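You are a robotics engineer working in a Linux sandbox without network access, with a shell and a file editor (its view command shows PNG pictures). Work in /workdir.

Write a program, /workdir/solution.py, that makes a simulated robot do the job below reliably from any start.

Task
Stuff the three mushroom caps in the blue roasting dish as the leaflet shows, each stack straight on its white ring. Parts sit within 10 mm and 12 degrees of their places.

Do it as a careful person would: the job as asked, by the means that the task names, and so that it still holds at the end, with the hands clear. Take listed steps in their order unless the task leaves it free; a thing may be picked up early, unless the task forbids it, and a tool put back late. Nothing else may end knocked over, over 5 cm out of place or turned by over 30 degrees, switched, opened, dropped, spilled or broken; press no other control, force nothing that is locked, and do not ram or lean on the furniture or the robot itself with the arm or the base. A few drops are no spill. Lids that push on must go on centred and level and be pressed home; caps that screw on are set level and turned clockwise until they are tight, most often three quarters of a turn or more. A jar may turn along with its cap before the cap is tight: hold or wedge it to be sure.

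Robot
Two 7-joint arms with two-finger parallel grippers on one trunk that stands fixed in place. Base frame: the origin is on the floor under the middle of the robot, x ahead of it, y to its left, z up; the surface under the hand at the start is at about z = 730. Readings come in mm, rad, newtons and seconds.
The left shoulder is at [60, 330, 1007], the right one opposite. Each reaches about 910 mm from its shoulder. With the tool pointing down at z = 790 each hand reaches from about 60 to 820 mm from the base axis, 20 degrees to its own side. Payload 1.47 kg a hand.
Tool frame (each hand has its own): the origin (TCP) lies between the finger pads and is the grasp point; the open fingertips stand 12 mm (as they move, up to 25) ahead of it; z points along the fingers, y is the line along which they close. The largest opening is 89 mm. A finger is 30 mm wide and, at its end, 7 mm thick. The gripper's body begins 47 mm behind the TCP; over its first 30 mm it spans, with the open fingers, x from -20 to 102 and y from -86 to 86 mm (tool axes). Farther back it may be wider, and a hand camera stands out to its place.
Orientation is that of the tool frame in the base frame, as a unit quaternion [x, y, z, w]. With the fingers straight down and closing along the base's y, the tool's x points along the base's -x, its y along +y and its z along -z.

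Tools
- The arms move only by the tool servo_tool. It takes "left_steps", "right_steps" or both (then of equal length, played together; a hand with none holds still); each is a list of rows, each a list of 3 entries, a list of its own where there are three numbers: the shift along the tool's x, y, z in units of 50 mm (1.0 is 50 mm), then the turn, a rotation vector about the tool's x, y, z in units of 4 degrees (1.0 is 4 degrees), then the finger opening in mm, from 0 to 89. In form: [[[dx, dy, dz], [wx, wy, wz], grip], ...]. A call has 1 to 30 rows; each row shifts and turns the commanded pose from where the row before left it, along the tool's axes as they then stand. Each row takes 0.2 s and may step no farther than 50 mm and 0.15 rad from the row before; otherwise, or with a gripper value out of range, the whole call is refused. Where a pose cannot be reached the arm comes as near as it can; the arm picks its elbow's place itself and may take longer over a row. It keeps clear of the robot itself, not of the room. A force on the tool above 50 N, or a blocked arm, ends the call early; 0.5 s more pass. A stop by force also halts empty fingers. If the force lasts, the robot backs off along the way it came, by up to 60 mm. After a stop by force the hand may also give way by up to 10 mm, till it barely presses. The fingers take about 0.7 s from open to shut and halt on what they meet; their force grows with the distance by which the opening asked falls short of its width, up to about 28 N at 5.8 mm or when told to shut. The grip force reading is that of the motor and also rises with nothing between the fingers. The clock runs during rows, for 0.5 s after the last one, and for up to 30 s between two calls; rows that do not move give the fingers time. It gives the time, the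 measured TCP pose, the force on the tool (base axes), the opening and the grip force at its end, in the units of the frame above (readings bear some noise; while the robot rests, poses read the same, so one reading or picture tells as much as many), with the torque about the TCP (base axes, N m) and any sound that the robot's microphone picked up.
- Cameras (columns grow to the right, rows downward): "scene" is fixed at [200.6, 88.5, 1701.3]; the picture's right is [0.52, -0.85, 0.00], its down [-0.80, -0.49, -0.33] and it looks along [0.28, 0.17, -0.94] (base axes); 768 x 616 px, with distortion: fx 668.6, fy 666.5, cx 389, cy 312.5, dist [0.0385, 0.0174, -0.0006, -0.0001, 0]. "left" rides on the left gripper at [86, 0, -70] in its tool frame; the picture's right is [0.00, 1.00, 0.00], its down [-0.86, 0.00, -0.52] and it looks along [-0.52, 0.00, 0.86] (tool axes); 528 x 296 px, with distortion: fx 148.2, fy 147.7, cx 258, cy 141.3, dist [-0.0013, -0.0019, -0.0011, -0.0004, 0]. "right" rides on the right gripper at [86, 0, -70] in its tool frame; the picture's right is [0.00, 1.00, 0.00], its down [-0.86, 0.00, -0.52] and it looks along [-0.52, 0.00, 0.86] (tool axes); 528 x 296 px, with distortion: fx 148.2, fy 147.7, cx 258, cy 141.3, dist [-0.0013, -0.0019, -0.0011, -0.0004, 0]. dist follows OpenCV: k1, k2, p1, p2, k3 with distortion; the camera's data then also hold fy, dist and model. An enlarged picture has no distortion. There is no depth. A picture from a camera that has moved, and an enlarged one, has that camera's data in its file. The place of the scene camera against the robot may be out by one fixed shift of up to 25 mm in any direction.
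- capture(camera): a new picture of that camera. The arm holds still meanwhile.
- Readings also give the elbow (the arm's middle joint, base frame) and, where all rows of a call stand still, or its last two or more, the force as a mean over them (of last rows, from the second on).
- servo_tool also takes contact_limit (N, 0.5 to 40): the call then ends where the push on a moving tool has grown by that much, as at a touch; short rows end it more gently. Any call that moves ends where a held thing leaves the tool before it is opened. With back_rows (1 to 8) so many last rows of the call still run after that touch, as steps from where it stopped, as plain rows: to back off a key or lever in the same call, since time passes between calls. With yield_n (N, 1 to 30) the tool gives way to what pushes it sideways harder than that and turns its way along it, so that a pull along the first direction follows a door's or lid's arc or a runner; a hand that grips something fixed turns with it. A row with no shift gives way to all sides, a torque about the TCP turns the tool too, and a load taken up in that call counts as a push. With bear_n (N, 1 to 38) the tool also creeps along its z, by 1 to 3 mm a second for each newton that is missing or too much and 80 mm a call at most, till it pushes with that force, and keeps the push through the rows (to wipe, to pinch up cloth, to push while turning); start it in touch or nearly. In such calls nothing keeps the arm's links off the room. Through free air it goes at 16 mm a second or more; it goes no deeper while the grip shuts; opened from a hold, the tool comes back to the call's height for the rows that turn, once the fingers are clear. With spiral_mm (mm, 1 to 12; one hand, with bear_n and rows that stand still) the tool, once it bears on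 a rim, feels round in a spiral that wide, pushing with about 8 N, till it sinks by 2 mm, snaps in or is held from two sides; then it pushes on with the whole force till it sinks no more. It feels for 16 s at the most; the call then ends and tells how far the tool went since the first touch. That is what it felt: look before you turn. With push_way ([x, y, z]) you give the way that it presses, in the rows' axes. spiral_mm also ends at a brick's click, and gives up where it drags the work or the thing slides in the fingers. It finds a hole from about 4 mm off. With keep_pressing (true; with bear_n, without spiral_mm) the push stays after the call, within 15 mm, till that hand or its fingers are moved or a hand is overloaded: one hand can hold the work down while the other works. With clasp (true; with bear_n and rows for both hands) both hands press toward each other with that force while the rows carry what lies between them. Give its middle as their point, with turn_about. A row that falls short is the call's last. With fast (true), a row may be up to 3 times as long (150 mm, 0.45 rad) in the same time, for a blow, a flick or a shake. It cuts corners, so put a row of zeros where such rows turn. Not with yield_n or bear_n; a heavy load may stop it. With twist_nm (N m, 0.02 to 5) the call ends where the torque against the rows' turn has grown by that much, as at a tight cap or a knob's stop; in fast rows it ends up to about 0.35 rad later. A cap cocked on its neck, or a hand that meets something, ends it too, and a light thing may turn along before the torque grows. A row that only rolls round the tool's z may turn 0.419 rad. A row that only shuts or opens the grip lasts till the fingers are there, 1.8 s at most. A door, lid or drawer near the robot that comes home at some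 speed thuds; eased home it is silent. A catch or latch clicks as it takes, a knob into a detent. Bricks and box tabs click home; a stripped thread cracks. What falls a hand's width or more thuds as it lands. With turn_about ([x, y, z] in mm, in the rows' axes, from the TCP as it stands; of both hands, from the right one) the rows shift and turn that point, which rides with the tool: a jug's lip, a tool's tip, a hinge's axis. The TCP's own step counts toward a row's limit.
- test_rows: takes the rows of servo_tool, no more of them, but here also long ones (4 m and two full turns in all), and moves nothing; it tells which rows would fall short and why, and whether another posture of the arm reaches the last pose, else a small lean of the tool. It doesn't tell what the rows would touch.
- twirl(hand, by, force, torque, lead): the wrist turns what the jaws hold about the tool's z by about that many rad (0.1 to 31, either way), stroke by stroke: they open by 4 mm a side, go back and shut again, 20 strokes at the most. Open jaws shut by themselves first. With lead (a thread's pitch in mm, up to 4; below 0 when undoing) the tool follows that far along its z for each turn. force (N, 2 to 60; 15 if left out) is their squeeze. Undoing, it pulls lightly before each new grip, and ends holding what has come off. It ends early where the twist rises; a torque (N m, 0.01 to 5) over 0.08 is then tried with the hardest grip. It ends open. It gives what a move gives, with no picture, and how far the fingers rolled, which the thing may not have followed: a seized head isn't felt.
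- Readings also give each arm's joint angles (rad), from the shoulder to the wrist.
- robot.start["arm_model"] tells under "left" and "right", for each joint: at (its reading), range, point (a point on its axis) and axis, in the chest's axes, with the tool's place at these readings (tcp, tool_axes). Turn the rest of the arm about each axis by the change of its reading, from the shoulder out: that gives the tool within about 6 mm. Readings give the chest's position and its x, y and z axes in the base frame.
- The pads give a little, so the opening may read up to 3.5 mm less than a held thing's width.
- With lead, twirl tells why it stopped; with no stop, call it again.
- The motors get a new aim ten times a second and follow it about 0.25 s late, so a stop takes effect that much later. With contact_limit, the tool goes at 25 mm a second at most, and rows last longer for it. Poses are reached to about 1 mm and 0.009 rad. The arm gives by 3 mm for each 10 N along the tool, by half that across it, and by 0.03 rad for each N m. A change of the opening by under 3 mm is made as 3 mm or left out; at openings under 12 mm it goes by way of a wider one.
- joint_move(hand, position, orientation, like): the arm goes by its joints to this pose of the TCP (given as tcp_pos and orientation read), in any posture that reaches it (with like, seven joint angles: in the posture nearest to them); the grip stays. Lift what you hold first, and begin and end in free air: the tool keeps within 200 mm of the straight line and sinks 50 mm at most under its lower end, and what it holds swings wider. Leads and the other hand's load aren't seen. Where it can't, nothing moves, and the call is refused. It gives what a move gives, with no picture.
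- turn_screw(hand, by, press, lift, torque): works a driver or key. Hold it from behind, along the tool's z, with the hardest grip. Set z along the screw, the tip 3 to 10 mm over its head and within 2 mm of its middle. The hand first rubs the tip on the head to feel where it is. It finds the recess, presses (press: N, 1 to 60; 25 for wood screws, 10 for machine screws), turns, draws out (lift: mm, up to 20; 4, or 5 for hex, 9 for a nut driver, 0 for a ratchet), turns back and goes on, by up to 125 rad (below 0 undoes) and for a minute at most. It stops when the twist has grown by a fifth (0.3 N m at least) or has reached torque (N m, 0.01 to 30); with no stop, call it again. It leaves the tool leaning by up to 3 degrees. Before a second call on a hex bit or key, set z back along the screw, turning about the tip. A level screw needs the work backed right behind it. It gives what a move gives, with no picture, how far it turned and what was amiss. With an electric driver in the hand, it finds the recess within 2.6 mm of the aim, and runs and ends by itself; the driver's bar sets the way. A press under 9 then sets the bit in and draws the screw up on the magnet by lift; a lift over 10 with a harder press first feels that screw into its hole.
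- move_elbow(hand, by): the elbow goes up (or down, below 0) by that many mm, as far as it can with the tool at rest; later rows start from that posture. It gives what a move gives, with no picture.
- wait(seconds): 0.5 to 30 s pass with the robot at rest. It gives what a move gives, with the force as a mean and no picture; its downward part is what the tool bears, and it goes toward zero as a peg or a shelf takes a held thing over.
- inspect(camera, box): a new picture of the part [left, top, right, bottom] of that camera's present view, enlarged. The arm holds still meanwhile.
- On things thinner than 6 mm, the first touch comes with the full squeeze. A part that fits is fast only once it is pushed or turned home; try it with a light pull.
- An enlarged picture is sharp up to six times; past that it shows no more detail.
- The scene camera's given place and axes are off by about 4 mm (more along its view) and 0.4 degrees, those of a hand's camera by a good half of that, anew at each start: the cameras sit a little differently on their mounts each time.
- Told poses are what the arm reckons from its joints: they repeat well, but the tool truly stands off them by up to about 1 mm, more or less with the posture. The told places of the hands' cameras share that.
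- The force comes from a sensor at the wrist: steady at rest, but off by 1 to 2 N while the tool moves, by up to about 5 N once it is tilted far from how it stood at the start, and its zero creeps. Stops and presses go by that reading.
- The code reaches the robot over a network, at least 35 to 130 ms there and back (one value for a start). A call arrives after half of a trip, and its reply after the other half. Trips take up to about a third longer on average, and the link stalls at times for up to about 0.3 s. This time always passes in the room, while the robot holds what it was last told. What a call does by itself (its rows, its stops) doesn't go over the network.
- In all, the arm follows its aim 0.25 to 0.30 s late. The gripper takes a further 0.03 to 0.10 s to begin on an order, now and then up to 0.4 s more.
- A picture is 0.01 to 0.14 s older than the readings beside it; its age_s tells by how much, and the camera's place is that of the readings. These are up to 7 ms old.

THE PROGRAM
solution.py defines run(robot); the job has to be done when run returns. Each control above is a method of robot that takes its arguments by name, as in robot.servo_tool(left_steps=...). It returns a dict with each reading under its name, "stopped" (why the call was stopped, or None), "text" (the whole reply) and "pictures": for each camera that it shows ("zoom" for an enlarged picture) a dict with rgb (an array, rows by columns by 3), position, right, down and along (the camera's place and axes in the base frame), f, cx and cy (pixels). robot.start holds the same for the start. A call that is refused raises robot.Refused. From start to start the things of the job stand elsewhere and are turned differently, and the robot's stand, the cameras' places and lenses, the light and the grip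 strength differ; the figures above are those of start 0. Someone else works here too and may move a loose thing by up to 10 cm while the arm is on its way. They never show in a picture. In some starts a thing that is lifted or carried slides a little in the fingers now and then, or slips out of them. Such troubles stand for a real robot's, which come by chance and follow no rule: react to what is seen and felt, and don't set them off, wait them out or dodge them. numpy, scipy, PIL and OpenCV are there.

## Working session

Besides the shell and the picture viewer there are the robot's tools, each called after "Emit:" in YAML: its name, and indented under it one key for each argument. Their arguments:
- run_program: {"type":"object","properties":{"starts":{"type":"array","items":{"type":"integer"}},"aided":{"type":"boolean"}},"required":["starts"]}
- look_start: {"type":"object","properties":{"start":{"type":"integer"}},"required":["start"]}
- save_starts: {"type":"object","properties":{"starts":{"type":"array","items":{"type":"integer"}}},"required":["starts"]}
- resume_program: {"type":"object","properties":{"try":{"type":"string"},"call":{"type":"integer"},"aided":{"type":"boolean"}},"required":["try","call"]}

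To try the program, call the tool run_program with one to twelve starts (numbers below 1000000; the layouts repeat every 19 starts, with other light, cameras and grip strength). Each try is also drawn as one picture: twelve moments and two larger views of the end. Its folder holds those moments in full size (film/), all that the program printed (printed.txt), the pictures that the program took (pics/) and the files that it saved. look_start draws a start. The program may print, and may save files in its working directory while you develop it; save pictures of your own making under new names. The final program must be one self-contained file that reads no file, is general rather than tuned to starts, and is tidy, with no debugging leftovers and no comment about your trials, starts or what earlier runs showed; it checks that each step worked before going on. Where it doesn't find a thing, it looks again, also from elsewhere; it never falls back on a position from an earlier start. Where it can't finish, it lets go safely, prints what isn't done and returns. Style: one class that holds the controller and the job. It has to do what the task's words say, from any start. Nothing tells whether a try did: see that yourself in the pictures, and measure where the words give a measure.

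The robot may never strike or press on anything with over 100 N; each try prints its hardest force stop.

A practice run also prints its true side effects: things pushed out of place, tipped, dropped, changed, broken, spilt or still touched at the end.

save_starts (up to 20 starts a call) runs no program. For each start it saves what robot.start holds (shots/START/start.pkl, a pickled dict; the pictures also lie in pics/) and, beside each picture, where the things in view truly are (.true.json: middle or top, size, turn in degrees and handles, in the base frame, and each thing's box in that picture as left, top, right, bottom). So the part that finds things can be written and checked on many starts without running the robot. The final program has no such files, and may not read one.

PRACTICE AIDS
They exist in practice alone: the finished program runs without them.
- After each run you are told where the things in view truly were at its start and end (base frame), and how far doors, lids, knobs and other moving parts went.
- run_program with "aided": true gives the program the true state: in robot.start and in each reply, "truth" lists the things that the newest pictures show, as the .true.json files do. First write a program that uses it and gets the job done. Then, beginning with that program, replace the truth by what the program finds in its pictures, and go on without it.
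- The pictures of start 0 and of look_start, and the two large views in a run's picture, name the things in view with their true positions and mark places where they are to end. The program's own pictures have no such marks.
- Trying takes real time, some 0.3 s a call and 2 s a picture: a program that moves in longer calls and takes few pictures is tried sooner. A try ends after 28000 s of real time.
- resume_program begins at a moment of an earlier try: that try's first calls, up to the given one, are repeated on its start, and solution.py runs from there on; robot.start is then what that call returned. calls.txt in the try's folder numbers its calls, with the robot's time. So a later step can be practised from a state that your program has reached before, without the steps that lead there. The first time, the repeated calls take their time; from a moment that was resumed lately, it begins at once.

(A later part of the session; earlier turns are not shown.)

```bash
cd /workdir && md5sum solution.py dev/main.py && grep -n "def " dev/main.py && cat dev/t319.py && cat dev/faces.py
```

```text
0f01976a1307d32346470586c3ad2aa8  solution.py
0f01976a1307d32346470586c3ad2aa8  dev/main.py
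52:def unit(vectors):
56:def apart(first, second):
61:def angle(first, second):
65:def soft(value, width):
69:def turn(vector):
73:def swing(source, target):
78:def tip_reach(opening):
83:def circle(centre, normal, radius, count=24):
88:def rims(part):
96:    def __init__(self, robot):
116:    def call(self, control, **arguments):
121:    def pose(self, hand):
126:    def heading(hand, axes):
134:    def path(self, hand, corners, step, bend=0.13):
150:    def rows(self, hand, poses):
158:    def move(self, hand, corners, step=40.0, **options):
168:    def reachable(self, hand, corners):
175:    def set_jaws(self, hand, opening):
179:    def travel(self, hand, goal, then=()):
198:    def upright(self, hand, axes):
201:    def wrist_flipped(self, hand):
204:    def turn_joints(self, hand, share):
219:    def park(self, hand):
236:    def use(self, hand):
244:    def told_mount(self, hand):
252:    def project(view, points):
260:    def sample(self, view, image, points):
264:    def make_view(picture):
273:    def cover(self, view, points):
278:    def hand_view(self, hand, picture, pose, opening):
290:    def snap(self, hand, point=None, radius=0.0):
305:    def mount_error(self, view):
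326:    def stereo(self, first, second):
353:    def likeness(kind, tone):
364:    def make_grid(lowest, highest, step):
368:    def top_view(self, view, grid):
374:    def find_dish(self, views, lowest, highest, step):
397:    def disc_scores(self, tone, clear, step):
402:        def mean(image, inner, outer, sector=True):
417:    def spot_parts(self, views):
438:    def tell_reds_apart(self, reds):
448:    def outline(kind, view, centres, normals, count=40):
454:        def around(axis):
472:    def edge_image(self, kind, view, centre, gap):
477:    def edge_scores(self, kind, view, image, centres, normals, gap):
486:    def fit(self, kind, views, centre, normal=UP, spread=(6, 6, 6, 0.25, 0.25), prior=None):
506:    def settle_tilt(self, found, views):
517:    def cells(points):
520:    def map_tall_things(self, clouds):
538:    def height_maps(self, leave_out=()):
565:    def hand_points(opening):
574:    def crowding(self, maps, points, positions, axes):
580:    def strain(self, hand, positions, axes):
592:    def effort(self, hand, axes):
598:    def shortlist(plans):
603:    def look_plans(self, point):
618:    def holds(kind):
635:    def hold_poses(hold, centre, normal, yaws=YAWS):
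640:    def pick_plans(self, part):
657:    def place_of(kind, seat):
663:    def place_plan(self, hand, hold, seat, maps, yaws=YAWS, shift=0.0):
680:    def transfer_plans(self, parts, seats):
692:    def choose(self, parts, seats):
702:    def look(self, point, radius):
716:    def measure(self, kind, views, guess, spread):
726:    def locate(self, part):
742:    def survey(self):
782:    def shift_seat(seat, centre):
787:    def read_seat(self, seat):
819:    def sits_well(part, place, seat, tolerance):
824:    def sort_parts(self, found):
839:    def loose_parts(self, kind):
842:    def forget(self, part):
848:    def check_hold(self, hand):
854:        def prior(centres, normals):
869:    def seat_shift(self, hand, target):
884:    def settle_jaws(self, hand):
893:    def squeeze(self, hand, part):
904:    def let_go(self, hand, kind, way=UP):
912:    def pick(self, part, seat):
950:    def carry(self, hand, goal):
959:    def put_back(self, hand, pose, part):
967:    def set_down(self, hand):
974:    def deliver(self, plan, part, seat):
1004:    def stack_one(self, part, seat):
1018:    def slide(self, patty, seat):
1036:    def push_cap(self, cap, seat):
1057:    def mend(self, seat):
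1067:    def stack_all(self):
1096:    def run(self):
1113:def run(robot):
from replay import *
run='039_start319'
def zoom(j,n,hand):
    p=pic(f'/workdir/runs/{run}/pics/{n}_zoom.png'); A=np.array([p[x] for x in('right','down','along')])
    u,_,v=np.linalg.svd(A.T@j.mounts[hand].axes); axes=u@v
    return j.hand_view(hand,p,(np.array(p['position'])-axes@np.array([86,0,-70.]),axes),88.8)
if __name__=='__main__':
    j,views,clouds,F=load(run,2); print(j.mount_errors)
    print([(f.kind,f.centre.round(),round(float(f.score),2)) for f in F[:8]])
    for ns in ((719,722,725),(750,753,756),(789,792,795),(799,802,805),(837,840,843),(885,888,891),(1004,1007,1010),(1051,1054,1057),(1060,1063,1066),(1075,1078,1081)):
        for hand in ('left',):
            V=[zoom(j,n,hand) for n in ns]
            for kind,z in (('cheese',788),('tomato',774)):
                f=j.measure(kind,V,np.array([624,77,z*1.]),(5,5,3,.05,.05)); g=j.fit(kind,V,np.array([624,77,z*1.]),spread=(5,5,3,.05,.05))
                print(ns,hand,kind,'q %.2f'%g.quality,g.centre,'tilt %.0f'%m.angle(g.normal,m.UP),'->',None if f is None else ('%.2f'%f.quality,f.centre))
import sys,glob,pickle;sys.path.insert(0,'/workdir/dev')
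import numpy as np,cv2, main as m
from replay import job
NAMES={'cap':'mushroom cap','patty':'lamb patty','tomato':'tomato slice','cheese':'goat cheese round'}
j=job(None); out=[]
for f in sorted(glob.glob('/workdir/runs/0[23]*/fits.pkl')):
    try: D=pickle.load(open(f,'rb'))
    except Exception as e: print(f,e); continue
    for d in D:
        r=d['result']
        if d['kind'] not in NAMES or len(d['views'])<2 or not d['truth'] or not r.sure: continue
        T=[np.linalg.norm(np.array(t['centre'])-r.centre) for t in d['truth'] if t['name']==NAMES[d['kind']]]
        S=m.PARTS[d['kind']]; pts=np.concatenate([m.circle(r.centre+r.normal*S.height/2*(d['kind']!='cap'),r.normal,k*S.radius) for k in (.3,.6)])[None]
        reds=[];tones=[]
        for w in d['views']:
            rgb=cv2.imdecode(w['jpg'],1); v=j.make_view(dict(rgb=rgb,position=w['position'],right=w['axes'][0],down=w['axes'][1],along=w['axes'][2],f=w['fx'],fy=w['fy'],cx=w['cx'],cy=w['cy'],dist=w['dist']))
            v.clear=np.unpackbits(w['clear'])[:rgb.shape[0]*rgb.shape[1]].reshape(rgb.shape[:2]).astype(np.float32)
            t=j.sample(v,v.tone,pts)[0]; c=j.sample(v,v.clear,pts)[0]>.5; tones.append(t[c])
        t=np.concatenate(tones)
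        if len(t)==0: t=np.zeros((1,3))
        out.append(dict(run=f.split('/')[3],n=d['n'],who=d['who'],kind=d['kind'],q=r.quality,err=min(T+[999]),dz=r.centre[2]-d['centre'][2],red=j.likeness('patty',t).mean(),white=j.likeness('cheese',t).mean(),redness=np.median((t[:,1]+t[:,2])/2),seen=len(t)))
pickle.dump(out,open('faces.pkl','wb')); print(len(out))
```

```bash
cd /workdir && sed -n 1,560p dev/main.py
```

```text
"""Stuffs three mushroom caps: a cap, a patty, a tomato slice and a cheese round on each white ring.

Lengths are in mm, in the base frame. A pose is a pair of the TCP's position and the tool's axes.
"""
from contextlib import suppress
from itertools import permutations, product
from types import SimpleNamespace as Record

import cv2
import numpy as np
from scipy.spatial import KDTree
from scipy.spatial.transform import Rotation

TABLE = 730.0
UP = np.array([0.0, 0.0, 1.0])
DOWN = np.diag([-1.0, 1.0, -1.0])
SIDES = {"left": 1.0, "right": -1.0}
SHOULDER = np.array([60.0, 330.0, 1007.0])
PARKING = np.array([250.0, 570.0, 1020.0])
PARKED_JOINTS = np.array([-0.03, -0.78, -0.64, 2.4, -0.44, 1.43, -2.02])
WIDE_OPEN = 89
HOVER = 42.0
HOPELESS = 100.0
FELT = 0.35
MOST_SURVEYS = 12
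MOST_PUSHES = 4
STATIONS = {"right": ((-230, -260), (-80, -260)), "left": ((-230, 180), (-230, -20), (-90, 20))}
YAWS = np.radians(np.arange(0, 360, 10))
DISH = Record(length=335.0, width=125.0, floor=TABLE + 5, rim=TABLE + 22, spacing=105.0)
MAP = Record(origin=np.array([50.0, -850.0]), cell=2.0, shape=(550, 850))
LAYERS = ("cap", "patty", "tomato", "cheese")

# rounding and circles give the edges that a picture shows, weights and own how they are scored,
# and sure the least score of a true match. base is the part's foot over the dish's floor in a stack.
# The fingertips end bite below the part's middle. openings: to come down, to hold, to let go.
PARTS = {
    "ring": Record(radius=38.0, height=4.0, rounding=0.0, circles=[(38.0, 2.0), (29.0, -2.0)],
                   weights=(1.0, 0.0, 1.0), own=0.0, sure=0.42, base=0.0),
    "cap": Record(radius=48.0, height=31.0, rounding=0.0, circles=[(38.8, 9.5)],
                  weights=(1.0, 1.0, 1.0), own=0.3, sure=0.48, base=0.0, bite=-3.5, openings=(34, 9, 26)),
    "stuffed cap": Record(radius=48.0, height=31.0, rounding=0.0, circles=[(48.0, 12.0)],
                          weights=(1.0, 1.0, 1.0), own=0.0, sure=0.5),
    "patty": Record(radius=28.0, height=19.0, rounding=5.0, circles=[],
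                    weights=(0.7, 1.0, 0.7), own=0.3, sure=0.42, base=14.0, bite=4.0, openings=(70, 55, 61)),
    "tomato": Record(radius=25.0, height=13.2, rounding=1.0, circles=[],
                     weights=(0.3, 1.0, 0.5), own=0.5, sure=0.65, base=32.4, bite=4.0, openings=(64, 48, 58)),
    "cheese": Record(radius=19.9, height=16.0, rounding=2.0, circles=[],
                     weights=(0.7, 0.5, 1.5), own=0.3, sure=0.52, base=45.0, bite=5.0, openings=(53, 37, 48)),
}


def unit(vectors):
    return vectors / np.maximum(np.linalg.norm(vectors, axis=-1, keepdims=True), 1e-9)


def apart(first, second):
    """Distance as seen from above."""
    return np.linalg.norm((first - second)[..., :2], axis=-1)


def angle(first, second):
    return np.degrees(np.arccos(np.clip(first @ second, -1, 1)))


def soft(value, width):
    return 0.5 + 0.5 * np.tanh(value / width)


def turn(vector):
    return Rotation.from_rotvec(vector).as_matrix()


def swing(source, target):
    """Rotation vector of the shortest turn from one direction to another."""
    return unit(np.cross(source, target)) * np.radians(angle(source, target))


def tip_reach(opening):
    """How far the fingertips stand ahead of the TCP."""
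    return np.sqrt(54.0 ** 2 - (opening / 2 - 9) ** 2) - 28.7


def circle(centre, normal, radius, count=24):
    steps = np.arange(count) * 2 * np.pi / count
    return centre + radius * np.c_[np.cos(steps), np.sin(steps), np.zeros(count)] @ turn(swing(UP, normal)).T


def rims(part):
    """Points round the foot and the top of a part."""
    shape = PARTS[part.kind]
    return np.concatenate([circle(part.centre + end * shape.height / 2 * part.normal, part.normal, shape.radius)
                           for end in (-1, 1)])


class MushroomStuffer:
    def __init__(self, robot):
        self.robot = robot
        self.readings = dict(robot.start)
        self.opening = dict.fromkeys(SIDES, WIDE_OPEN)
        self.mounts = {hand: self.told_mount(hand) for hand in SIDES}
        self.mount_errors = {hand: np.zeros(3) for hand in SIDES}
        self.hand = None
        self.held = None
        self.dish = None
        self.seats = [Record(centre=None, stack=[], known=False, astray=None, shunned=[], mends=0, cap_out=False,
                             pushes=0) for _ in range(3)]
        self.loose = []
        self.empty_places = []
        self.red_limit = 0.62
        self.tall = np.zeros((4, *MAP.shape), np.float32)
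        self.surveys = 0
        self.level = 0

    # ------------------------------------------------------------------ moving

    def call(self, control, **arguments):
        reply = getattr(self.robot, control)(**arguments)
        self.readings.update(reply)
        return reply

    def pose(self, hand):
        return (np.array(self.readings[f"{hand}_tcp_pos"], float),
                Rotation.from_quat(self.readings[f"{hand}_orientation"]).as_matrix())

    @staticmethod
    def heading(hand, axes):
        """The tool's yaw, unwrapped to the range that the wrist turns through, and its lean."""
        lean = swing(-UP, axes[:, 2])
        upright = turn(-lean) @ axes @ DOWN
        lowest = np.radians(-55)
        mirrored = SIDES[hand] * np.arctan2(upright[1, 0], upright[0, 0])
        return SIDES[hand] * ((mirrored - lowest) % (2 * np.pi) + lowest), lean

    def path(self, hand, corners, step, bend=0.13):
        """Poses from the hand's own through the corners, with a short halt at each."""
        poses, (position, axes) = [], self.pose(hand)
        for goal, goal_axes in corners:
            (yaw, lean), (goal_yaw, goal_lean) = self.heading(hand, axes), self.heading(hand, goal_axes)
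            count = max(np.linalg.norm(goal - position) / step,
                        (abs(goal_yaw - yaw) + np.linalg.norm(goal_lean - lean)) / bend)
            if count > 0.02:
                poses += poses[-1:]
                for share in np.linspace(0, 1, int(np.ceil(count)) + 1)[1:]:
                    poses.append((position + share * (goal - position),
                                  turn(lean + share * (goal_lean - lean))
                                  @ turn(UP * (yaw + share * (goal_yaw - yaw))) @ DOWN))
                position, axes = goal, goal_axes
        return poses

    def rows(self, hand, poses):
        rows, (position, axes) = [], self.pose(hand)
        for goal, goal_axes in poses:
            twist = Rotation.from_matrix(axes.T @ goal_axes).as_rotvec(degrees=True)
            rows.append([((goal - position) @ axes / 50).tolist(), (twist / 4).tolist(), self.opening[hand]])
            position, axes = goal, goal_axes
        return rows

    def move(self, hand, corners, step=40.0, **options):
        """Goes through the corners and tells whether the hand got to the last."""
        rows = self.rows(hand, self.path(hand, corners, step))
        for first in range(0, len(rows), 30):
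            if self.call("servo_tool", **{f"{hand}_steps": rows[first:first + 30]}, **options)["stopped"]:
                return False
        position, axes = self.pose(hand)
        goal, goal_axes = corners[-1]
        return np.linalg.norm(position - goal) < 10 and np.abs(axes - goal_axes).max() < 0.06

    def reachable(self, hand, corners):
        rows = self.rows(hand, self.path(hand, corners, step=400.0, bend=1.0))
        try:
            return not rows or "would fall short" not in self.robot.test_rows(**{f"{hand}_steps": rows})["text"]
        except self.robot.Refused:
            return False

    def set_jaws(self, hand, opening):
        self.opening[hand] = opening
        self.call("servo_tool", **{f"{hand}_steps": [[[0, 0, 0], [0, 0, 0], opening]]})

    def travel(self, hand, goal, then=()):
        """Goes to the goal by the lowest way that clears everything, if the poses after it are in reach too."""
        start, maps = self.pose(hand), self.height_maps()
        points = self.hand_points(self.opening[hand])
        if self.held:
            points = np.r_[points, rims(self.held)]
        ways = []
        for height in np.arange(min(start[0][2], goal[0][2]), max(start[0][2], goal[0][2], TABLE + 250) + 1, 10.0):
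            corners = [(np.r_[p[:2], max(p[2], height)], axes) for p, axes in (start, goal)] + [goal]
            positions, axes = (np.array(a) for a in zip(goal, *self.path(hand, corners, step=15.0)))
            rising = (apart(positions, start[0]) < 1) & (abs(axes - start[1]).max((1, 2)) < 0.01)
            crowding = self.crowding(maps, points, positions, axes) * ~rising
            if crowding.max() < HOPELESS:
                ways.append((crowding.max() + crowding.sum() / 5 + height / 150, height, corners))
        for _, _, corners in sorted(ways)[:2] + ways[:1]:
            if self.reachable(hand, corners + list(then)):
                return self.move(hand, corners, step=22.0 if self.held else 45.0)
        return False

    def upright(self, hand, axes):
        return turn(UP * self.heading(hand, axes)[0]) @ DOWN

    def wrist_flipped(self, hand):
        return self.readings[f"{hand}_joint angles"][5] < 0

    def turn_joints(self, hand, share):
        """Turns all joints this share of the way to the parked posture, if the hand is high enough for it."""
        joints = np.array(self.readings[f"{hand}_joint angles"])
        joints += share * (PARKED_JOINTS - joints)
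        model = self.robot.start["arm_model"][hand]
        position, axes = np.array(model["tcp"]), np.array(model["tool_axes"]).T
        for point, axis, change in zip(model["point"][::-1], model["axis"][::-1], (joints - model["at"])[::-1]):
            rotation = turn(change * np.array(axis))
            position, axes = point + rotation @ (position - point), rotation @ axes
        position = position + self.readings["chest position"]
        if min(position[2], self.pose(hand)[0][2]) > TABLE + 230:
            with suppress(self.robot.Refused):
                self.call("joint_move", hand=hand, position=position.tolist(), like=joints.tolist(),
                          orientation=Rotation.from_matrix(axes).as_quat().tolist())

    def park(self, hand):
        """Draws the hand in and to its side, and brings the arm to its usual posture there."""
        position, axes = self.pose(hand)
        goal = PARKING * [1, SIDES[hand], 1]
        if np.linalg.norm(position - goal) < 25:
            return
        height = max(position[2], TABLE + 240)
        drawn_in = np.r_[np.clip(position[0], 330.0, 400.0), SIDES[hand] * max(SIDES[hand] * position[1], 0.0), height]
        if not self.travel(hand, (drawn_in, self.upright(hand, axes))):
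            self.move(hand, [(np.r_[position[:2], height], axes)], step=20.0)
            self.move(hand, [(drawn_in, self.upright(hand, axes))], step=20.0, contact_limit=10.0)
        if self.wrist_flipped(hand):
            self.turn_joints(hand, 0.6)
        self.opening[hand] = WIDE_OPEN
        self.move(hand, [(goal, turn(UP * SIDES[hand] * np.pi / 2) @ DOWN)], step=48.0)
        self.turn_joints(hand, 1.0)

    def use(self, hand):
        """One hand works at a time; the other waits at the side. Parking also rights a flipped wrist."""
        if self.hand and (self.hand != hand or self.wrist_flipped(hand)):
            self.park(self.hand)
        self.hand = hand

    # ---------------------------------------------------------------- pictures

    def told_mount(self, hand):
        """The hand camera with its place and axes in the tool frame."""
        position, axes = self.pose(hand)
        mount = self.make_view(self.robot.start["pictures"][hand])
        mount.position, mount.axes = (mount.position - position) @ axes, mount.axes @ axes
        return mount

    @staticmethod
    def project(view, points):
        local = (np.asarray(points) - view.position) @ view.axes.T
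        depth = np.maximum(local[..., 2], 1.0)
        x, y = local[..., 0] / depth, local[..., 1] / depth
        spread = np.minimum(x * x + y * y, 5.0)
        gain = 1 + view.dist[0] * spread + view.dist[1] * spread ** 2
        return np.stack([view.cx + view.fx * x * gain, view.cy + view.fy * y * gain], -1)

    def sample(self, view, image, points):
        return cv2.remap(image, self.project(view, points).astype(np.float32), None, cv2.INTER_LINEAR)

    @staticmethod
    def make_view(picture):
        """A picture with its camera, its tones (light, rose, warm) and a mask of what isn't covered."""
        red, green, blue = np.log(picture["rgb"].astype(np.float32) + 10).transpose(2, 0, 1)
        return Record(position=np.array(picture["position"], float), rgb=picture["rgb"],
                      axes=np.array([picture[key] for key in ("right", "down", "along")], float),
                      fx=picture["f"], fy=picture.get("fy", picture["f"]), cx=picture["cx"], cy=picture["cy"],
                      dist=picture.get("dist", (0.0, 0.0)), clear=np.ones(red.shape, np.float32),
                      tone=np.dstack([(red + green + blue) / 3, red + blue - 2 * green, red - blue]))

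    def cover(self, view, points):
        """Masks what lies behind these points of the tool frame."""
        pixels = self.project(view, view.pose[0] + np.array(points) @ view.pose[1].T)
        cv2.fillConvexPoly(view.clear, cv2.convexHull(pixels.astype(np.int32)), 0)

    def hand_view(self, hand, picture, pose, opening):
        view = self.make_view(picture)
        view.pose, view.opening = pose, opening
        view.position = view.position + pose[1] @ self.mount_errors[hand]
        gap, tip = opening / 2, tip_reach(opening)
        self.cover(view, list(product((-20, 32), (-62, 62), (-46, -56))))
        pad = [(gap - 1, tip + 1), (gap + 9, tip + 1), (gap - 1, tip - 50), (gap + 19, tip - 32)]
        link = [(gap - 3, tip - 50), (gap + 22, tip - 34), (85, -50), (20, -50)]
        for side, profile in product((-1, 1), (pad, link)):
            self.cover(view, [(x, side * y, z) for x in (-17, 17) for y, z in profile])
        return view

    def snap(self, hand, point=None, radius=0.0):
        """A view from the hand: the whole picture, or enlarged round a point."""
        if point is None:
            picture = self.call("capture", camera=hand)["pictures"][hand]
        else:
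            mount, (position, axes) = self.mounts[hand], self.pose(hand)
            local = (point - position) @ axes
            size = np.array(mount.rgb.shape[1::-1])
            depth = max((local - mount.position) @ mount.axes[2], 50.0)
            middle = np.clip(self.project(mount, local), 10, size - 10)
            half = mount.fx * radius / depth * size / size[1]
            box = np.r_[np.maximum(middle - half, 0), np.minimum(middle + half, size)]
            picture = self.call("inspect", camera=hand, box=box.astype(int).tolist())["pictures"]["zoom"]
        return self.hand_view(hand, picture, self.pose(hand), self.readings[f"{hand}_grip_width"])

    def mount_error(self, view):
        """How far the camera sits off the view's place (tool axes), from the edges of the open fingers."""
< truncated lines 307-319 >
...).astype(np.float32), (0, 0), max(0.7, width * view.fx / 160))
            guesses = error + span * cube
            seen = position + points - (guesses @ axes.T)[:, None]
            inner, outer, beyond = (self.sample(view, light, seen + k * outward) for k in (-width, width, 3.0))
            error = guesses[((outer - inner) / (beyond + 30)).clip(-1, 1).mean(1).argmax()]
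        return error

    def stereo(self, first, second):
        """Points in space from two views taken side by side."""
        if (second.position - first.position) @ first.axes[0] < 0:
            first, second = second, first
        baseline = np.linalg.norm(second.position - first.position)
        right = unit(second.position - first.position)
        down = unit(np.cross(first.axes[2], right))
        rows, columns = np.mgrid[-140:110, -330:270]
        rays = (columns[..., None] * right + rows[..., None] * down) / first.fx + np.cross(right, down)
        images, clear = [], []
        for view in (first, second):
            far = view.position + 1000 * rays
            images.append(self.sample(view, view.rgb, far))
            clear.append(self.sample(view, cv2.erode(view.clear, np.ones((5, 5)), borderValue=0), far) > 0.99)
        matcher = cv2.StereoSGBM_create(0, 64, 5, P1=400, P2=2400, disp12MaxDiff=1, uniquenessRatio=12,
                                        speckleWindowSize=40, speckleRange=1)
        shift = matcher.compute(*images) / 16.0
        grey = cv2.GaussianBlur(images[0].mean(2), (0, 0), 1.0)
        texture = cv2.blur(np.abs(cv2.Sobel(grey, -1, 1, 0)) / 8, (5, 5))
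        partner = np.take_along_axis(clear[1], (columns + 330 - shift).astype(int).clip(0, 599), 1)
        good = (shift > 5) & (texture > 1.5) & clear[0] & partner
        points = first.position + rays[good] * (first.fx * baseline / shift[good])[:, None]
        return points[np.linalg.norm(points - first.position, axis=1) > 170]

    # ---------------------------------------------------------- finding things

    @staticmethod
    def likeness(kind, tone):
        """How well a tone matches the colour of a kind of thing, from 0 to 1."""
        light, rose, warm = tone[..., 0], tone[..., 1], tone[..., 2]
        if kind in ("patty", "tomato"):
            return soft(rose - 0.27, 0.1) * soft(warm - 0.2, 0.1)
        if kind == "dish":
            return soft(-0.3 - warm, 0.1) * soft(0.35 - rose, 0.1)
        neutral = soft((0.28 if kind == "cap" else 0.17) - warm, 0.08) * soft(warm + 0.28, 0.08)
        return neutral * soft(0.13 - rose, 0.06) * soft(light - 4.45, 0.25)

    @staticmethod
    def make_grid(lowest, highest, step):
        x, y = np.meshgrid(*[np.arange(a, b, step) for a, b in zip(lowest, highest)], indexing="ij")
        return np.dstack([x, y, np.full_like(x, DISH.rim)])

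    def top_view(self, view, grid):
        """The view's tones on a level grid, where it sees the grid, and how well."""
        sight = view.position - grid
        clear = (self.sample(view, view.clear, grid) > 0.99).astype(np.float32)
        return self.sample(view, view.tone, grid), clear, (300 * sight[..., 2] / (sight ** 2).sum(-1)) ** 2

    def find_dish(self, views, lowest, highest, step):
        """The blue rectangle of the dish's size: its centre, its long axis and the way to its front."""
        grid = self.make_grid(lowest, highest, step)
        total = weight = 1e-6
        for view in views:
            tone, clear, worth = self.top_view(view, grid)
            total, weight = total + self.likeness("dish", tone) * clear * worth, weight + clear * worth
        blue = (total / np.maximum(weight, 1e-3)).astype(np.float32)
        half = int(200 / step)
        x, y = step * np.mgrid[-half:half + 1, -half:half + 1]
        best = Record(score=0.3, centre=None)
        for yaw in np.radians(np.arange(0, 180, 2)):
            beyond = np.maximum(abs(x * np.cos(yaw) + y * np.sin(yaw)) - DISH.length / 2,
                                abs(y * np.cos(yaw) - x * np.sin(yaw)) - DISH.width / 2)
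            bands = [(beyond > low) & (beyond <= high) for low, high in ((-100, 0), (-14, 0), (0, 14))]
            kernel = sum(gain * band / band.sum() for gain, band in zip((0.2, 0.8, -1.0), bands))
            score = cv2.filter2D(blue, -1, kernel, borderType=cv2.BORDER_CONSTANT)
            if score.max() > best.score:
                best = Record(score=score.max(), centre=grid[np.unravel_index(score.argmax(), score.shape)],
                              along=np.array([np.cos(yaw), np.sin(yaw), 0.0]),
                              front=np.array([-np.sin(yaw), np.cos(yaw), 0.0]))
        return None if best.centre is None else best

    def disc_scores(self, tone, clear, step):
        """For each grid point, how much it looks like the middle of a red, a white or a hollow round."""
        x, y = step * np.mgrid[-24:25, -24:25]
        radii = np.hypot(x, y)

        def mean(image, inner, outer, sector=True):
            kernel = ((radii >= inner) & (radii <= outer) & sector).astype(np.float32)
            kernel /= kernel.sum()
            seen, total = (cv2.filter2D(a, -1, kernel, borderType=cv2.BORDER_CONSTANT) for a in (clear, image * clear))
            return np.where(seen > 0.6, total / np.maximum(seen, 0.6), np.nan)

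        red, white, pale = (self.likeness(kind, tone) for kind in ("patty", "cheese", "cap"))
        around = [mean(white, 26, 34, sector) for sector in (x > abs(y), -x > abs(y), y > abs(x), -y > abs(x))]
        lip = mean(tone[..., 0], 24, 33) - mean(tone[..., 0], 40, 46)
        return np.array([
            np.minimum(mean(red, 0, 20) + 0.25, mean(red, 18, 26) + 0.1).clip(0, 1) - mean(red, 33, 41),
            np.minimum(mean(white, 0, 10), mean(white, 10, 18)) - (np.mean(around, 0) + np.max(around, 0)) / 2,
            np.minimum(mean(pale, 0, 18), mean(pale, 18, 35)) * np.tanh(2 * lip) - mean(pale, 41, 46) / 2,
            mean((tone[..., 1] + tone[..., 2]) / 2, 0, 22)])

    def spot_parts(self, views):
        """Rough places of all that looks like a part, the likeliest first."""
        step = 2.0
        grid = self.make_grid(self.dish.centre[:2] - [460, 480], self.dish.centre[:2] + [280, 480], step)
        total = weight = 0.0
        for view in views:
            tone, clear, worth = self.top_view(view, grid)
            scores = self.disc_scores(tone, clear, step)
            total, weight = total + np.nan_to_num(scores) * worth, weight + np.isfinite(scores) * worth
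        *scores, redness = (total / np.maximum(weight, 0.1)).astype(np.float32)
        found = []
        for kind, score in zip(("patty", "cheese", "cap"), scores):
            for i, j in np.argwhere((score == cv2.dilate(score, np.ones((31, 31)))) & (score > 0.2)):
                doubt = max(0.0, apart(grid[i, j], self.dish.centre) - 420) / 300
                doubt += 0.25 * sum(apart(grid[i, j], centre) < 20 for centre in self.empty_places)
                found.append(Record(kind=kind, centre=grid[i, j] - UP * PARTS[kind].height / 3, normal=UP,
                                    score=score[i, j] - doubt, redness=redness[i, j], shunned=[], misses=0))
        found.sort(key=lambda part: -part.score)
        self.tell_reds_apart([part for part in found if part.kind == "patty"])
        return found

    def tell_reds_apart(self, reds):
        """Tomato is redder than lamb. While all six lie loose, they set the limit for the present light."""
        if self.level == 0 and len(reds) >= 6:
            _, lamb, _, _, tomato, _ = sorted(part.redness for part in reds[:6])
            self.red_limit = 0.6 * lamb + 0.4 * tomato
        for part in reds:
            if part.redness > self.red_limit or self.level > LAYERS.index("patty"):
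                part.kind = "tomato"

    @staticmethod
    def outline(kind, view, centres, normals, count=40):
        """Points on the edges of a round part as the view sees them, and the way outward."""
        shape = PARTS[kind]
        centre, normal = centres[:, None], normals[:, None]
        steps = np.arange(count)[:, None] * 2 * np.pi / count

        def around(axis):
            first = unit(np.cross(axis, view.axes[1] + 0.3 * view.axes[2]))
            return np.cos(steps) * first + np.sin(steps) * np.cross(axis, first)

        points, outward = [], []
        if shape.rounding:
            sight = centre - view.position
            lean = np.minimum(shape.radius / np.linalg.norm(sight, axis=-1, keepdims=True), 1.0)
            out = around(unit(sight)) * np.sqrt(1 - lean ** 2) - unit(sight) * lean
            rise = (out * normal).sum(-1, keepdims=True)
            points.append(centre + (shape.radius - shape.rounding) * unit(out - rise * normal)
                          + (shape.height / 2 - shape.rounding) * np.sign(rise) * normal + shape.rounding * out)
            outward.append(out)
        for radius, height in shape.circles:
            outward.append(around(normal))
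            points.append(centre + radius * outward[-1] + height * normal)
        return np.concatenate(points, 1), np.concatenate(outward, 1)

    def edge_image(self, kind, view, centre, gap):
        depth = max((centre - view.position) @ view.axes[2], 50.0)
        layers = np.dstack([view.tone, self.likeness(kind, view.tone)]).astype(np.float32)
        return cv2.GaussianBlur(layers, (0, 0), max(0.7 * gap * view.fx / depth, 0.7))

    def edge_scores(self, kind, view, image, centres, normals, gap):
        """How sharply the view changes across each outline point, and whether that point is in sight."""
        points, outward = self.outline(kind, view, centres, normals)
        inner, outer = points - gap * outward, points + gap * outward
        change = self.sample(view, image, inner) - self.sample(view, image, outer)
        strength = np.linalg.norm(change[..., :3] * PARTS[kind].weights, axis=-1)
        clear = np.minimum(self.sample(view, view.clear, inner), self.sample(view, view.clear, outer))
        return strength / (strength + 0.25) + PARTS[kind].own * change[..., 3], clear

    def fit(self, kind, views, centre, normal=UP, spread=(6, 6, 6, 0.25, 0.25), prior=None):
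        """The pose near a guess whose outline best matches the views, by narrowing random search."""
        random = np.random.default_rng(0)
        states = np.r_[centre, normal[:2] / normal[2]] + random.normal(size=(1500, 5)) * spread
        for gap, rounds in ((3.0, 3), (1.5, 3), (0.7, 4)):
            pairs = [(view, self.edge_image(kind, view, centre, gap)) for view in views]
            for _ in range(rounds):
                centres, normals = states[:, :3], unit(np.c_[states[:, 3:], np.ones(len(states))])
                scored = [self.edge_scores(kind, *pair, centres, normals, gap) for pair in pairs]
                score, clear = (np.concatenate(values, 1) for values in zip(*scored))
                merit = (score * clear + 0.3 * (1 - clear)).mean(1) - (prior(centres, normals) if prior else 0)
                order = np.argsort(-merit)
                elite, best = states[order[:30]], order[0]
                scatter = 0.6 * np.cov(elite.T) + np.diag(np.minimum(spread, [gap / 6] * 3 + [gap / 100] * 2) ** 2)
                noise = random.multivariate_normal(np.zeros(5), scatter, 300)
                states = np.r_[elite[:8], elite[random.integers(0, 15, 300)] + noise]
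        quality = (score[best] * clear[best]).sum() / max(clear[best].sum(), 0.4 * clear[best].size)
        return Record(kind=kind, centre=centres[best], normal=normals[best], quality=quality, merit=merit[best],
                      sure=quality > PARTS[kind].sure)

    def settle_tilt(self, found, views):
        """Tries the part lying level and leaning each way, as outlines alone leave look-alike tilts."""
        level = self.fit(found.kind, views, found.centre, spread=(2, 2, 2, 0, 0))
        leaning = [self.fit(found.kind, views, found.centre, unit(lean), (2, 2, 2, 0.12, 0.12))
                   for lean in circle(UP, UP, 0.45, 5)]
        best = max(leaning + [found], key=lambda one: one.merit)
        return best if best.merit > level.merit + 0.06 else level

    # ---------------------------------------------------------------- planning

    @staticmethod
    def cells(points):
        return np.clip(np.round((points[..., :2] - MAP.origin) / MAP.cell), 0, np.array(MAP.shape) - 1).astype(int)

    def map_tall_things(self, clouds):
        """Notes the height of what stands well over the food; stray points and the parked arms are left out."""
        solids = []
        for points in clouds:
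            points = points[(points[:, 2] > TABLE + 75) & (points[:, 0] > PARKING[0] + 150)]
            voxels, counts = np.unique(points // 12, axis=0, return_counts=True)
            solids.append(12 * voxels[counts >= 5] + 6)
        solid = np.concatenate(solids)
        solid = solid[KDTree(solid).query_ball_point(solid, 30, return_length=True) >= 8]
        offsets = solid - self.dish.centre
        solid = solid[(abs(offsets @ self.dish.along) > DISH.length / 2 + 20)
                      | (offsets @ self.dish.front < -DISH.width / 2 - 10)]
        tall = np.zeros(MAP.shape, np.float32)
        np.maximum.at(tall, tuple(self.cells(solid).T), solid[:, 2] + 6)
        for index, (margin, gap) in enumerate(((7, 31), (15, 31), (31, 51), (51, 75))):
            grown = cv2.dilate(tall, cv2.getStructuringElement(cv2.MORPH_ELLIPSE, (margin, margin)))
            self.tall[index] = cv2.morphologyEx(grown, cv2.MORPH_CLOSE, np.ones((1, gap)))

    def height_maps(self, leave_out=()):
        """Heights of all known things with ever wider margins, each map with the cost of dipping into it."""
        parts = [part for part in self.loose + [part for seat in self.seats for part in seat.stack]
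                 if not any(part is other for other in leave_out)]
        shapes = [(rims(part), True) for part in parts]
        if self.dish:
            first, middle, last = (np.r_[seat.centre[:2], DISH.rim] for seat in self.seats)
            along = unit(last - first)
            corners = [middle + (a * DISH.length * along + b * DISH.width * np.cross(UP, along)) / 2
                       for a, b in product((-1, 1), repeat=2)]
            shapes.append((np.array(corners), False))
        shapes.sort(key=lambda shape: shape[0][:, 2].max())
        maps = []
        for margin in (1.0, 5.0, 12.0):
            heights = np.full(MAP.shape, TABLE + 0.5, np.float32)
            for points, filled in shapes:
                hull = cv2.convexHull(self.cells(points)[:, ::-1].astype(np.int32))
                top = points[:, 2].max() + margin - 1
                if filled:
                    cv2.fillConvexPoly(heights, hull, top)
                cv2.polylines(heights, [hull], True, top, int(2 * margin / MAP.cell))
            maps.append(heights)
        solid, near, close, wide = self.tall
```

```bash
cd /workdir && sed -n 560,850p dev/main.py
```

```text
        solid, near, close, wide = self.tall
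        return [(np.maximum(maps[0], solid), HOPELESS), (near + 5, 30.0), (close + 15, 8.0), (maps[1], 4.0),
                (np.maximum(maps[2], wide + 25), 1.0)]

    @staticmethod
    def hand_points(opening):
        """Points on the fingers, the gripper's body, the camera and the wrist, in the tool frame."""
        gap, tip = opening / 2, tip_reach(opening)
        profile = [(gap, tip), (gap + 7, tip), (gap + 11, tip - 18), (gap + 20, tip - 32), (gap + 40, -47)]
        points = [(x, side * y, z) for x in (-15, -5, 5, 15) for side in (-1, 1) for y, z in profile]
        points += product((-20, 6, 32), np.linspace(-86, 86, 9), (-47,))
        points += product((55, 80, 102), (-20, 0, 20), (-55, -90))
        return np.concatenate([points] + [circle(UP * z, UP, 50, 12) for z in (-100, -160, -220)])

    def crowding(self, maps, points, positions, axes):
        """For each pose, the cost of how near these points of the tool come to things."""
        points = positions[:, None] + points @ axes.transpose(0, 2, 1)
        i, j = np.moveaxis(self.cells(points), -1, 0)
        return sum(cost * (points[..., 2] < heights[i, j]).any(1) for heights, cost in maps)

    def strain(self, hand, positions, axes):
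        """For each pose, the cost of how near it takes the arm to its limits."""
        side, pointing = SIDES[hand], axes[:, :, 2]
        flange = positions - 247 * pointing - SHOULDER * [1, side, 1]
        along = (flange * pointing).sum(1)
        stretch = np.hypot(along, np.linalg.norm(np.cross(flange, pointing), axis=1) - 76)
        yaws = np.array([self.heading(hand, one)[0] for one in axes])
        twist = abs(np.degrees(side * (yaws - np.arctan2(flange[:, 1], flange[:, 0]))) - 165)
        cost = np.interp(stretch, (100, 165, 250, 600, 645), (20, 3, 0, 0, 3)) + np.maximum(twist - 110, 0) / 20
        cost += np.maximum(-side * positions[:, 1] - 40, 0) / 40
        return cost + HOPELESS * ((stretch > 640) | (twist > 150) | (side * yaws < -0.7) | (side * yaws > 5.1))

    def effort(self, hand, axes):
        """A small cost for each orientation by how far the hand has to turn, and for a change of hands."""
        now = self.heading(hand, self.pose(hand)[1])[0]
        return np.array([abs(self.heading(hand, one)[0] - now) for one in axes]) / 6 + 0.7 * (hand != self.hand)

    @staticmethod
    def shortlist(plans):
        """The few best workable plans of each hand, the best first."""
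        plans = sorted((plan for plan in plans if plan.cost < HOPELESS), key=lambda plan: plan.cost)
        return [plan for k, plan in enumerate(plans) if sum(other.hand == plan.hand for other in plans[:k]) < 4]

    def look_plans(self, point):
        """Ways to see a point from three sides."""
        maps, points, plans = self.height_maps(), self.hand_points(WIDE_OPEN), []
        upright = turn(YAWS[::2, None] * UP) @ DOWN
        stances = (66, 0, 0.0), (30, 0, 1.0), (0, 0, 2.0), (-25, 25, 4.0), (-70, 40, 8.0)
        for hand, (back, pitch, extra) in product(SIDES, stances):
            axes = upright @ turn([0, np.radians(pitch), 0])
            camera = axes @ self.mounts[hand].position
            spots = [point + upright @ [back, aside, -158] - camera for aside in (-90, 90, 0)]
            costs = np.max([self.strain(hand, p, axes) + self.crowding(maps, points, p, axes) for p in spots], 0)
            for k, cost in enumerate(costs + extra + self.effort(hand, axes)):
                plans.append(Record(cost=cost, hand=hand, poses=[(p[k], axes[k]) for p in spots]))
        return plans

    @staticmethod
    def holds(kind):
        """Ways to hold a part, each as the part in the tool frame: a cap by its rim, the rest across."""
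        shape = PARTS[kind]
        tip = tip_reach(shape.openings[1])
        if kind == "cap":
            return [Record(kind=kind, centre=np.array([0, aside, tip - shape.bite]), normal=-UP, cost=0.0)
                    for aside in (-43.5, 43.5)]
        holds = []
        for pitch in np.radians([0, 10, -10, 20, -20, 30, 40, 55]):
            aside = -np.clip(25 * pitch, -8.5, 8.5)
            room = shape.height / 2 - 2.6 - (15 - abs(aside)) * abs(np.sin(pitch))
            holds.append(Record(kind=kind, centre=np.array([aside, 0, tip - min(shape.bite, room / np.cos(pitch))]),
                                normal=np.array([np.sin(pitch), 0, -np.cos(pitch)]),
                                cost=8 * abs(pitch) + 12 * pitch ** 4))
        return holds

    @staticmethod
    def hold_poses(hold, centre, normal, yaws=YAWS):
        """The tool's poses, one for each yaw, that put the held part at this centre with this normal."""
        axes = turn(swing(UP, normal)) @ turn(yaws[:, None] * UP) @ DOWN @ turn(swing(hold.normal, -UP))
        return centre - axes @ hold.centre, axes

    def pick_plans(self, part):
        """For each hand and hold, the best way to take a part."""
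        maps, points, plans = self.height_maps([part]), self.hand_points(PARTS[part.kind].openings[0]), []
        for hand, hold in product(SIDES, self.holds(part.kind)):
            positions, axes = self.hold_poses(hold, part.centre, part.normal)
            costs = np.max([self.strain(hand, p, axes) + self.crowding(maps, points, p, axes)
                            for p in (positions, positions + HOVER * part.normal)], 0)
            costs += hold.cost + self.effort(hand, axes)
            if angle(part.normal, UP) > 7:
                costs += 40 * abs(axes[:, 2, 1])
            for line in part.shunned:
                costs += 12 * (axes[:, :, 1] @ line) ** 4
            k = costs.argmin()
            plans.append(Record(cost=costs[k], hand=hand, hold=hold, pose=(positions[k], axes[k])))
        return plans

    @staticmethod
    def place_of(kind, seat):
        """Where the middle of a part belongs: a patty in the cap's hollow, the rest over ring and stack alike."""
        below = seat.stack[-1].centre if seat.stack else seat.centre
        middle = below if kind == "patty" else (below + seat.centre) / 2
        return np.r_[middle[:2], DISH.floor + PARTS[kind].base + PARTS[kind].height / 2]

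    def place_plan(self, hand, hold, seat, maps, yaws=YAWS, shift=0.0):
        """The best way to set a held part on a seat's stack, and the pose before the dish to start it from."""
        points = self.hand_points(PARTS[hold.kind].openings[2])
        positions, axes = self.hold_poses(hold, self.place_of(hold.kind, seat) + shift + UP, UP, yaws)
        if hold.kind != "cap":
            # The fingertips stay over the cap's rim, in which they would wedge as they open.
            fingertips = positions[0, 2] + (points @ axes[0, 2]).min()
            positions = positions + UP * max(0.0, DISH.floor + PARTS["cap"].height + 1 - fingertips)
        lift = UP * (HOVER + 5 if hold.kind == "cap" else 20.0)
        staging = positions + lift + 110 * self.dish.front
        camera = staging + axes @ self.mounts[hand].position
        costs = np.max([self.strain(hand, p, axes) + self.crowding(maps, points, p, axes)
                        for p in (positions, positions + lift, staging)], 0) + apart(camera, seat.centre) / 80
        k = costs.argmin()
        return Record(cost=costs[k], hand=hand, yaw=yaws[k], pose=(positions[k], axes[k]),
                      above=(positions[k] + lift, axes[k]), staging=(staging[k], axes[k]))

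    def transfer_plans(self, parts, seats):
        """For each part and seat, the ways to take the part, each with the cost of the whole transfer."""
        picks = [self.pick_plans(part) for part in parts]
        table = {}
        for j, seat in enumerate(seats):
            maps = self.height_maps(seat.stack + parts)
            places = [self.place_plan(pick.hand, pick.hold, seat, maps) for pick in picks[0]]
            for i, plans in enumerate(picks):
                table[i, j] = [Record(cost=pick.cost + place.cost, hand=pick.hand, hold=pick.hold, pose=pick.pose)
                               for pick, place in zip(plans, places)]
        return table

    def choose(self, parts, seats):
        """The easiest move of the best way to share these parts among these seats."""
        costs = {pair: min(plan.cost for plan in plans) for pair, plans in self.transfer_plans(parts, seats).items()}
        sharings = [list(enumerate(order)) for order in permutations(range(len(seats)), len(parts))]
        pairs = min(sharings, key=lambda sharing: sum(costs[pair] for pair in sharing))
        i, j = min(pairs, key=lambda pair: costs[pair] + 3 * parts[pair[0]].misses)
        return parts[i], seats[j]

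    # ----------------------------------------------------------------- looking

    def look(self, point, radius):
        """Close views of a point from up to three sides."""
        for plan in self.shortlist(self.look_plans(point)):
            hand, poses = plan.hand, plan.poses
            self.use(hand)
            if self.opening[hand] != WIDE_OPEN:
                self.set_jaws(hand, WIDE_OPEN)
            poses[:2] = sorted(poses[:2], key=lambda pose: apart(pose[0], self.pose(hand)[0]))
            if self.travel(hand, poses[0], then=poses[1:]):
                views = [self.snap(hand, point, radius + 32)]
                return views + [self.snap(hand, point, radius + 32) for pose in (poses[2], poses[1])
                                if self.travel(hand, pose)]
        return []

    def measure(self, kind, views, guess, spread):
        """The pose of a thing of this kind that the views show near the guess, or None."""
        if len(views) < 2:
            return None
        found = self.fit(kind, views, guess, spread=spread)
        if not found.sure or apart(found.centre, guess) > 9:
            found = max(found, self.fit(kind, views, found.centre, spread=spread), key=lambda one: one.quality)
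        sunk = found.centre[2] < TABLE + PARTS[kind].height / 2 - 7
        return found if found.sure and not sunk and np.linalg.norm(found.centre - guess) < 55 else None

    def locate(self, part):
        """Measures a loose part, once more if it is at the edge of the pictures. One that is gone is forgotten."""
        for _ in range(2):
            guess = part.centre
            views = self.look(guess, PARTS[part.kind].radius)
            found = self.measure(part.kind, views, guess, (7, 7, 6, 0.25, 0.25))
            if found is None:
                self.empty_places.append(guess)
                self.forget(part)
                return False
            found = self.settle_tilt(found, views)
            part.centre, part.normal = found.centre, found.normal
            if apart(found.centre, guess) < 18:
                break
        return True

    def survey(self):
        """Finds the dish, the loose parts and the tall things. Each survey looks from other places."""
        for hand in SIDES:
            self.park(hand)
        scene = self.make_view(self.call("capture", camera="scene")["pictures"]["scene"])
        rough = self.find_dish([scene], (200, -600), (1050, 800), 5.0) or self.dish
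        ahead_of_hands = np.mean([self.robot.start[f"{hand}_tcp_pos"] for hand in SIDES], 0) + [180, 0, 0]
        middle = rough.centre if rough else ahead_of_hands
        middle = middle + np.array([(0, 0, 0), (-25, -60, 0), (-10, 70, 0)][self.surveys % 3])
        self.surveys += 1
        views, clouds = [], []
        for hand, stations in STATIONS.items():
            self.use(hand)
            pictures = []
            for (ahead, aside), offset in product(stations, (20, -20)):
                goal = np.array([middle[0] + ahead, middle[1] + aside + SIDES[hand] * offset, TABLE + 260])
                self.move(hand, [(goal, DOWN)], step=48.0)
                pictures.append((self.call("capture", camera=hand)["pictures"][hand], self.pose(hand),
                                 self.readings[f"{hand}_grip_width"]))
            errors = [self.mount_error(self.hand_view(hand, *picture)) for picture in pictures]
            self.mount_errors[hand] = self.mount_errors[hand] + np.median(errors, 0)
            seen = [self.hand_view(hand, *picture) for picture in pictures]
            clouds += [self.stereo(*pair) for pair in zip(seen[::2], seen[1::2])]
            views += seen
        dish = self.find_dish(views, middle[:2] - 400, middle[:2] + 400, 3.0)
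        if dish is None:
            return False
        if self.dish is None or apart(dish.centre, self.dish.centre) > 9 or angle(dish.along, self.dish.along) > 4:
            self.dish = dish
            for seat, index in zip(self.seats, (-1, 0, 1)):
                self.shift_seat(seat, dish.centre + index * DISH.spacing * dish.along)
        self.map_tall_things(clouds)
        found = self.spot_parts(views)
        self.sort_parts(found)
        if not all([self.read_seat(seat) for seat in self.seats if not seat.known]):
            return False
        self.sort_parts(found)
        return True

    @staticmethod
    def shift_seat(seat, centre):
        for part in seat.stack:
            part.centre = part.centre + (centre - seat.centre) * [1, 1, 0]
        seat.centre, seat.known = centre, False

    def read_seat(self, seat):
        """Sees what lies on top at a seat, from the part that is due there down to the bare ring."""
        due = list(LAYERS[len(seat.stack):self.level + 1])
        kinds = due + [part.kind for part in seat.stack[::-1]] + ["ring"]
        seat.stack.append(Record(kind=kinds[0], centre=self.place_of(kinds[0], seat), normal=UP))
        views = self.look(seat.stack[-1].centre, PARTS[kinds[0]].radius + 8)
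        seat.stack.pop()
        self.forget(seat.astray)
        if seat.known and seat.stack:
            cap = self.measure("stuffed cap", views, seat.stack[0].centre, (5, 5, 1, 0.03, 0.03))
            seat.cap_out = cap is not None and 7.5 < apart(cap.centre, seat.centre) < 30
            if seat.cap_out and seat.pushes < MOST_PUSHES and self.push_cap(cap, seat):
                return self.read_seat(seat)
        for kind in kinds:
            below = Record(centre=seat.centre, stack=seat.stack[:max(0, (("ring",) + LAYERS).index(kind) - 1)])
            place = self.place_of(kind, below)
            found = self.measure(kind, views, place, (7, 7, 1, 0, 0) if kind == "ring" else (5, 5, 3, 0.05, 0.05))
            if found is None or found.centre[2] < place[2] - 6:
                continue
            if kind == "ring":
                seat.centre = found.centre
            elif kind not in due and not seat.known:
                self.shift_seat(seat, seat.centre + found.centre - seat.stack[len(below.stack)].centre)
            elif not self.sits_well(found, place, below, min(6.5 + seat.mends / 2, 9.0)):
                seat.astray = Record(**vars(found), shunned=seat.shunned, misses=0)
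                self.loose.append(seat.astray)
            seat.stack = below.stack + ([] if kind == "ring" or seat.astray else [found])
            seat.known = True
            return True
        return False

    @staticmethod
    def sits_well(part, place, seat, tolerance):
        """Whether a part is over the ring and the part below it, and has sunk to its height."""
        offset = max(apart(part.centre, other.centre) for other in [seat] + seat.stack[-1:])
        return part.centre[2] < place[2] + 5.5 and offset < tolerance

    def sort_parts(self, found):
        """Keeps the likeliest of the spotted things, as many of each kind as are still to be stacked."""
        earlier, self.loose = self.loose, [seat.astray for seat in self.seats if seat.astray]
        for part in found:
            seated = any(apart(part.centre, seat.centre) < (25 if part.kind in ("patty", "tomato") else 40)
                         for seat in self.seats)
            twice = any(apart(part.centre, other.centre) < 32 for other in self.loose)
            covered = self.tall[1][tuple(self.cells(part.centre))] > TABLE
            wanted = sum(len(seat.stack) <= LAYERS.index(part.kind) for seat in self.seats)
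            if not (seated or twice or covered) and len(self.loose_parts(part.kind)) < wanted:
                self.loose.append(part)
                for other in earlier:
                    if other.kind == part.kind and apart(part.centre, other.centre) < 15:
                        part.shunned, part.misses = other.shunned, other.misses

    def loose_parts(self, kind):
        return [part for part in self.loose if part.kind == kind]

    def forget(self, part):
        self.loose = [other for other in self.loose if other is not part]
        for seat in self.seats:
            if seat.astray is part:
                seat.astray = None

    def check_hold(self, hand):
        """Sees whether the part sits in the fingers as meant, and notes just how, or that they are empty."""
        hold, (position, axes) = self.held, self.pose(hand)
```

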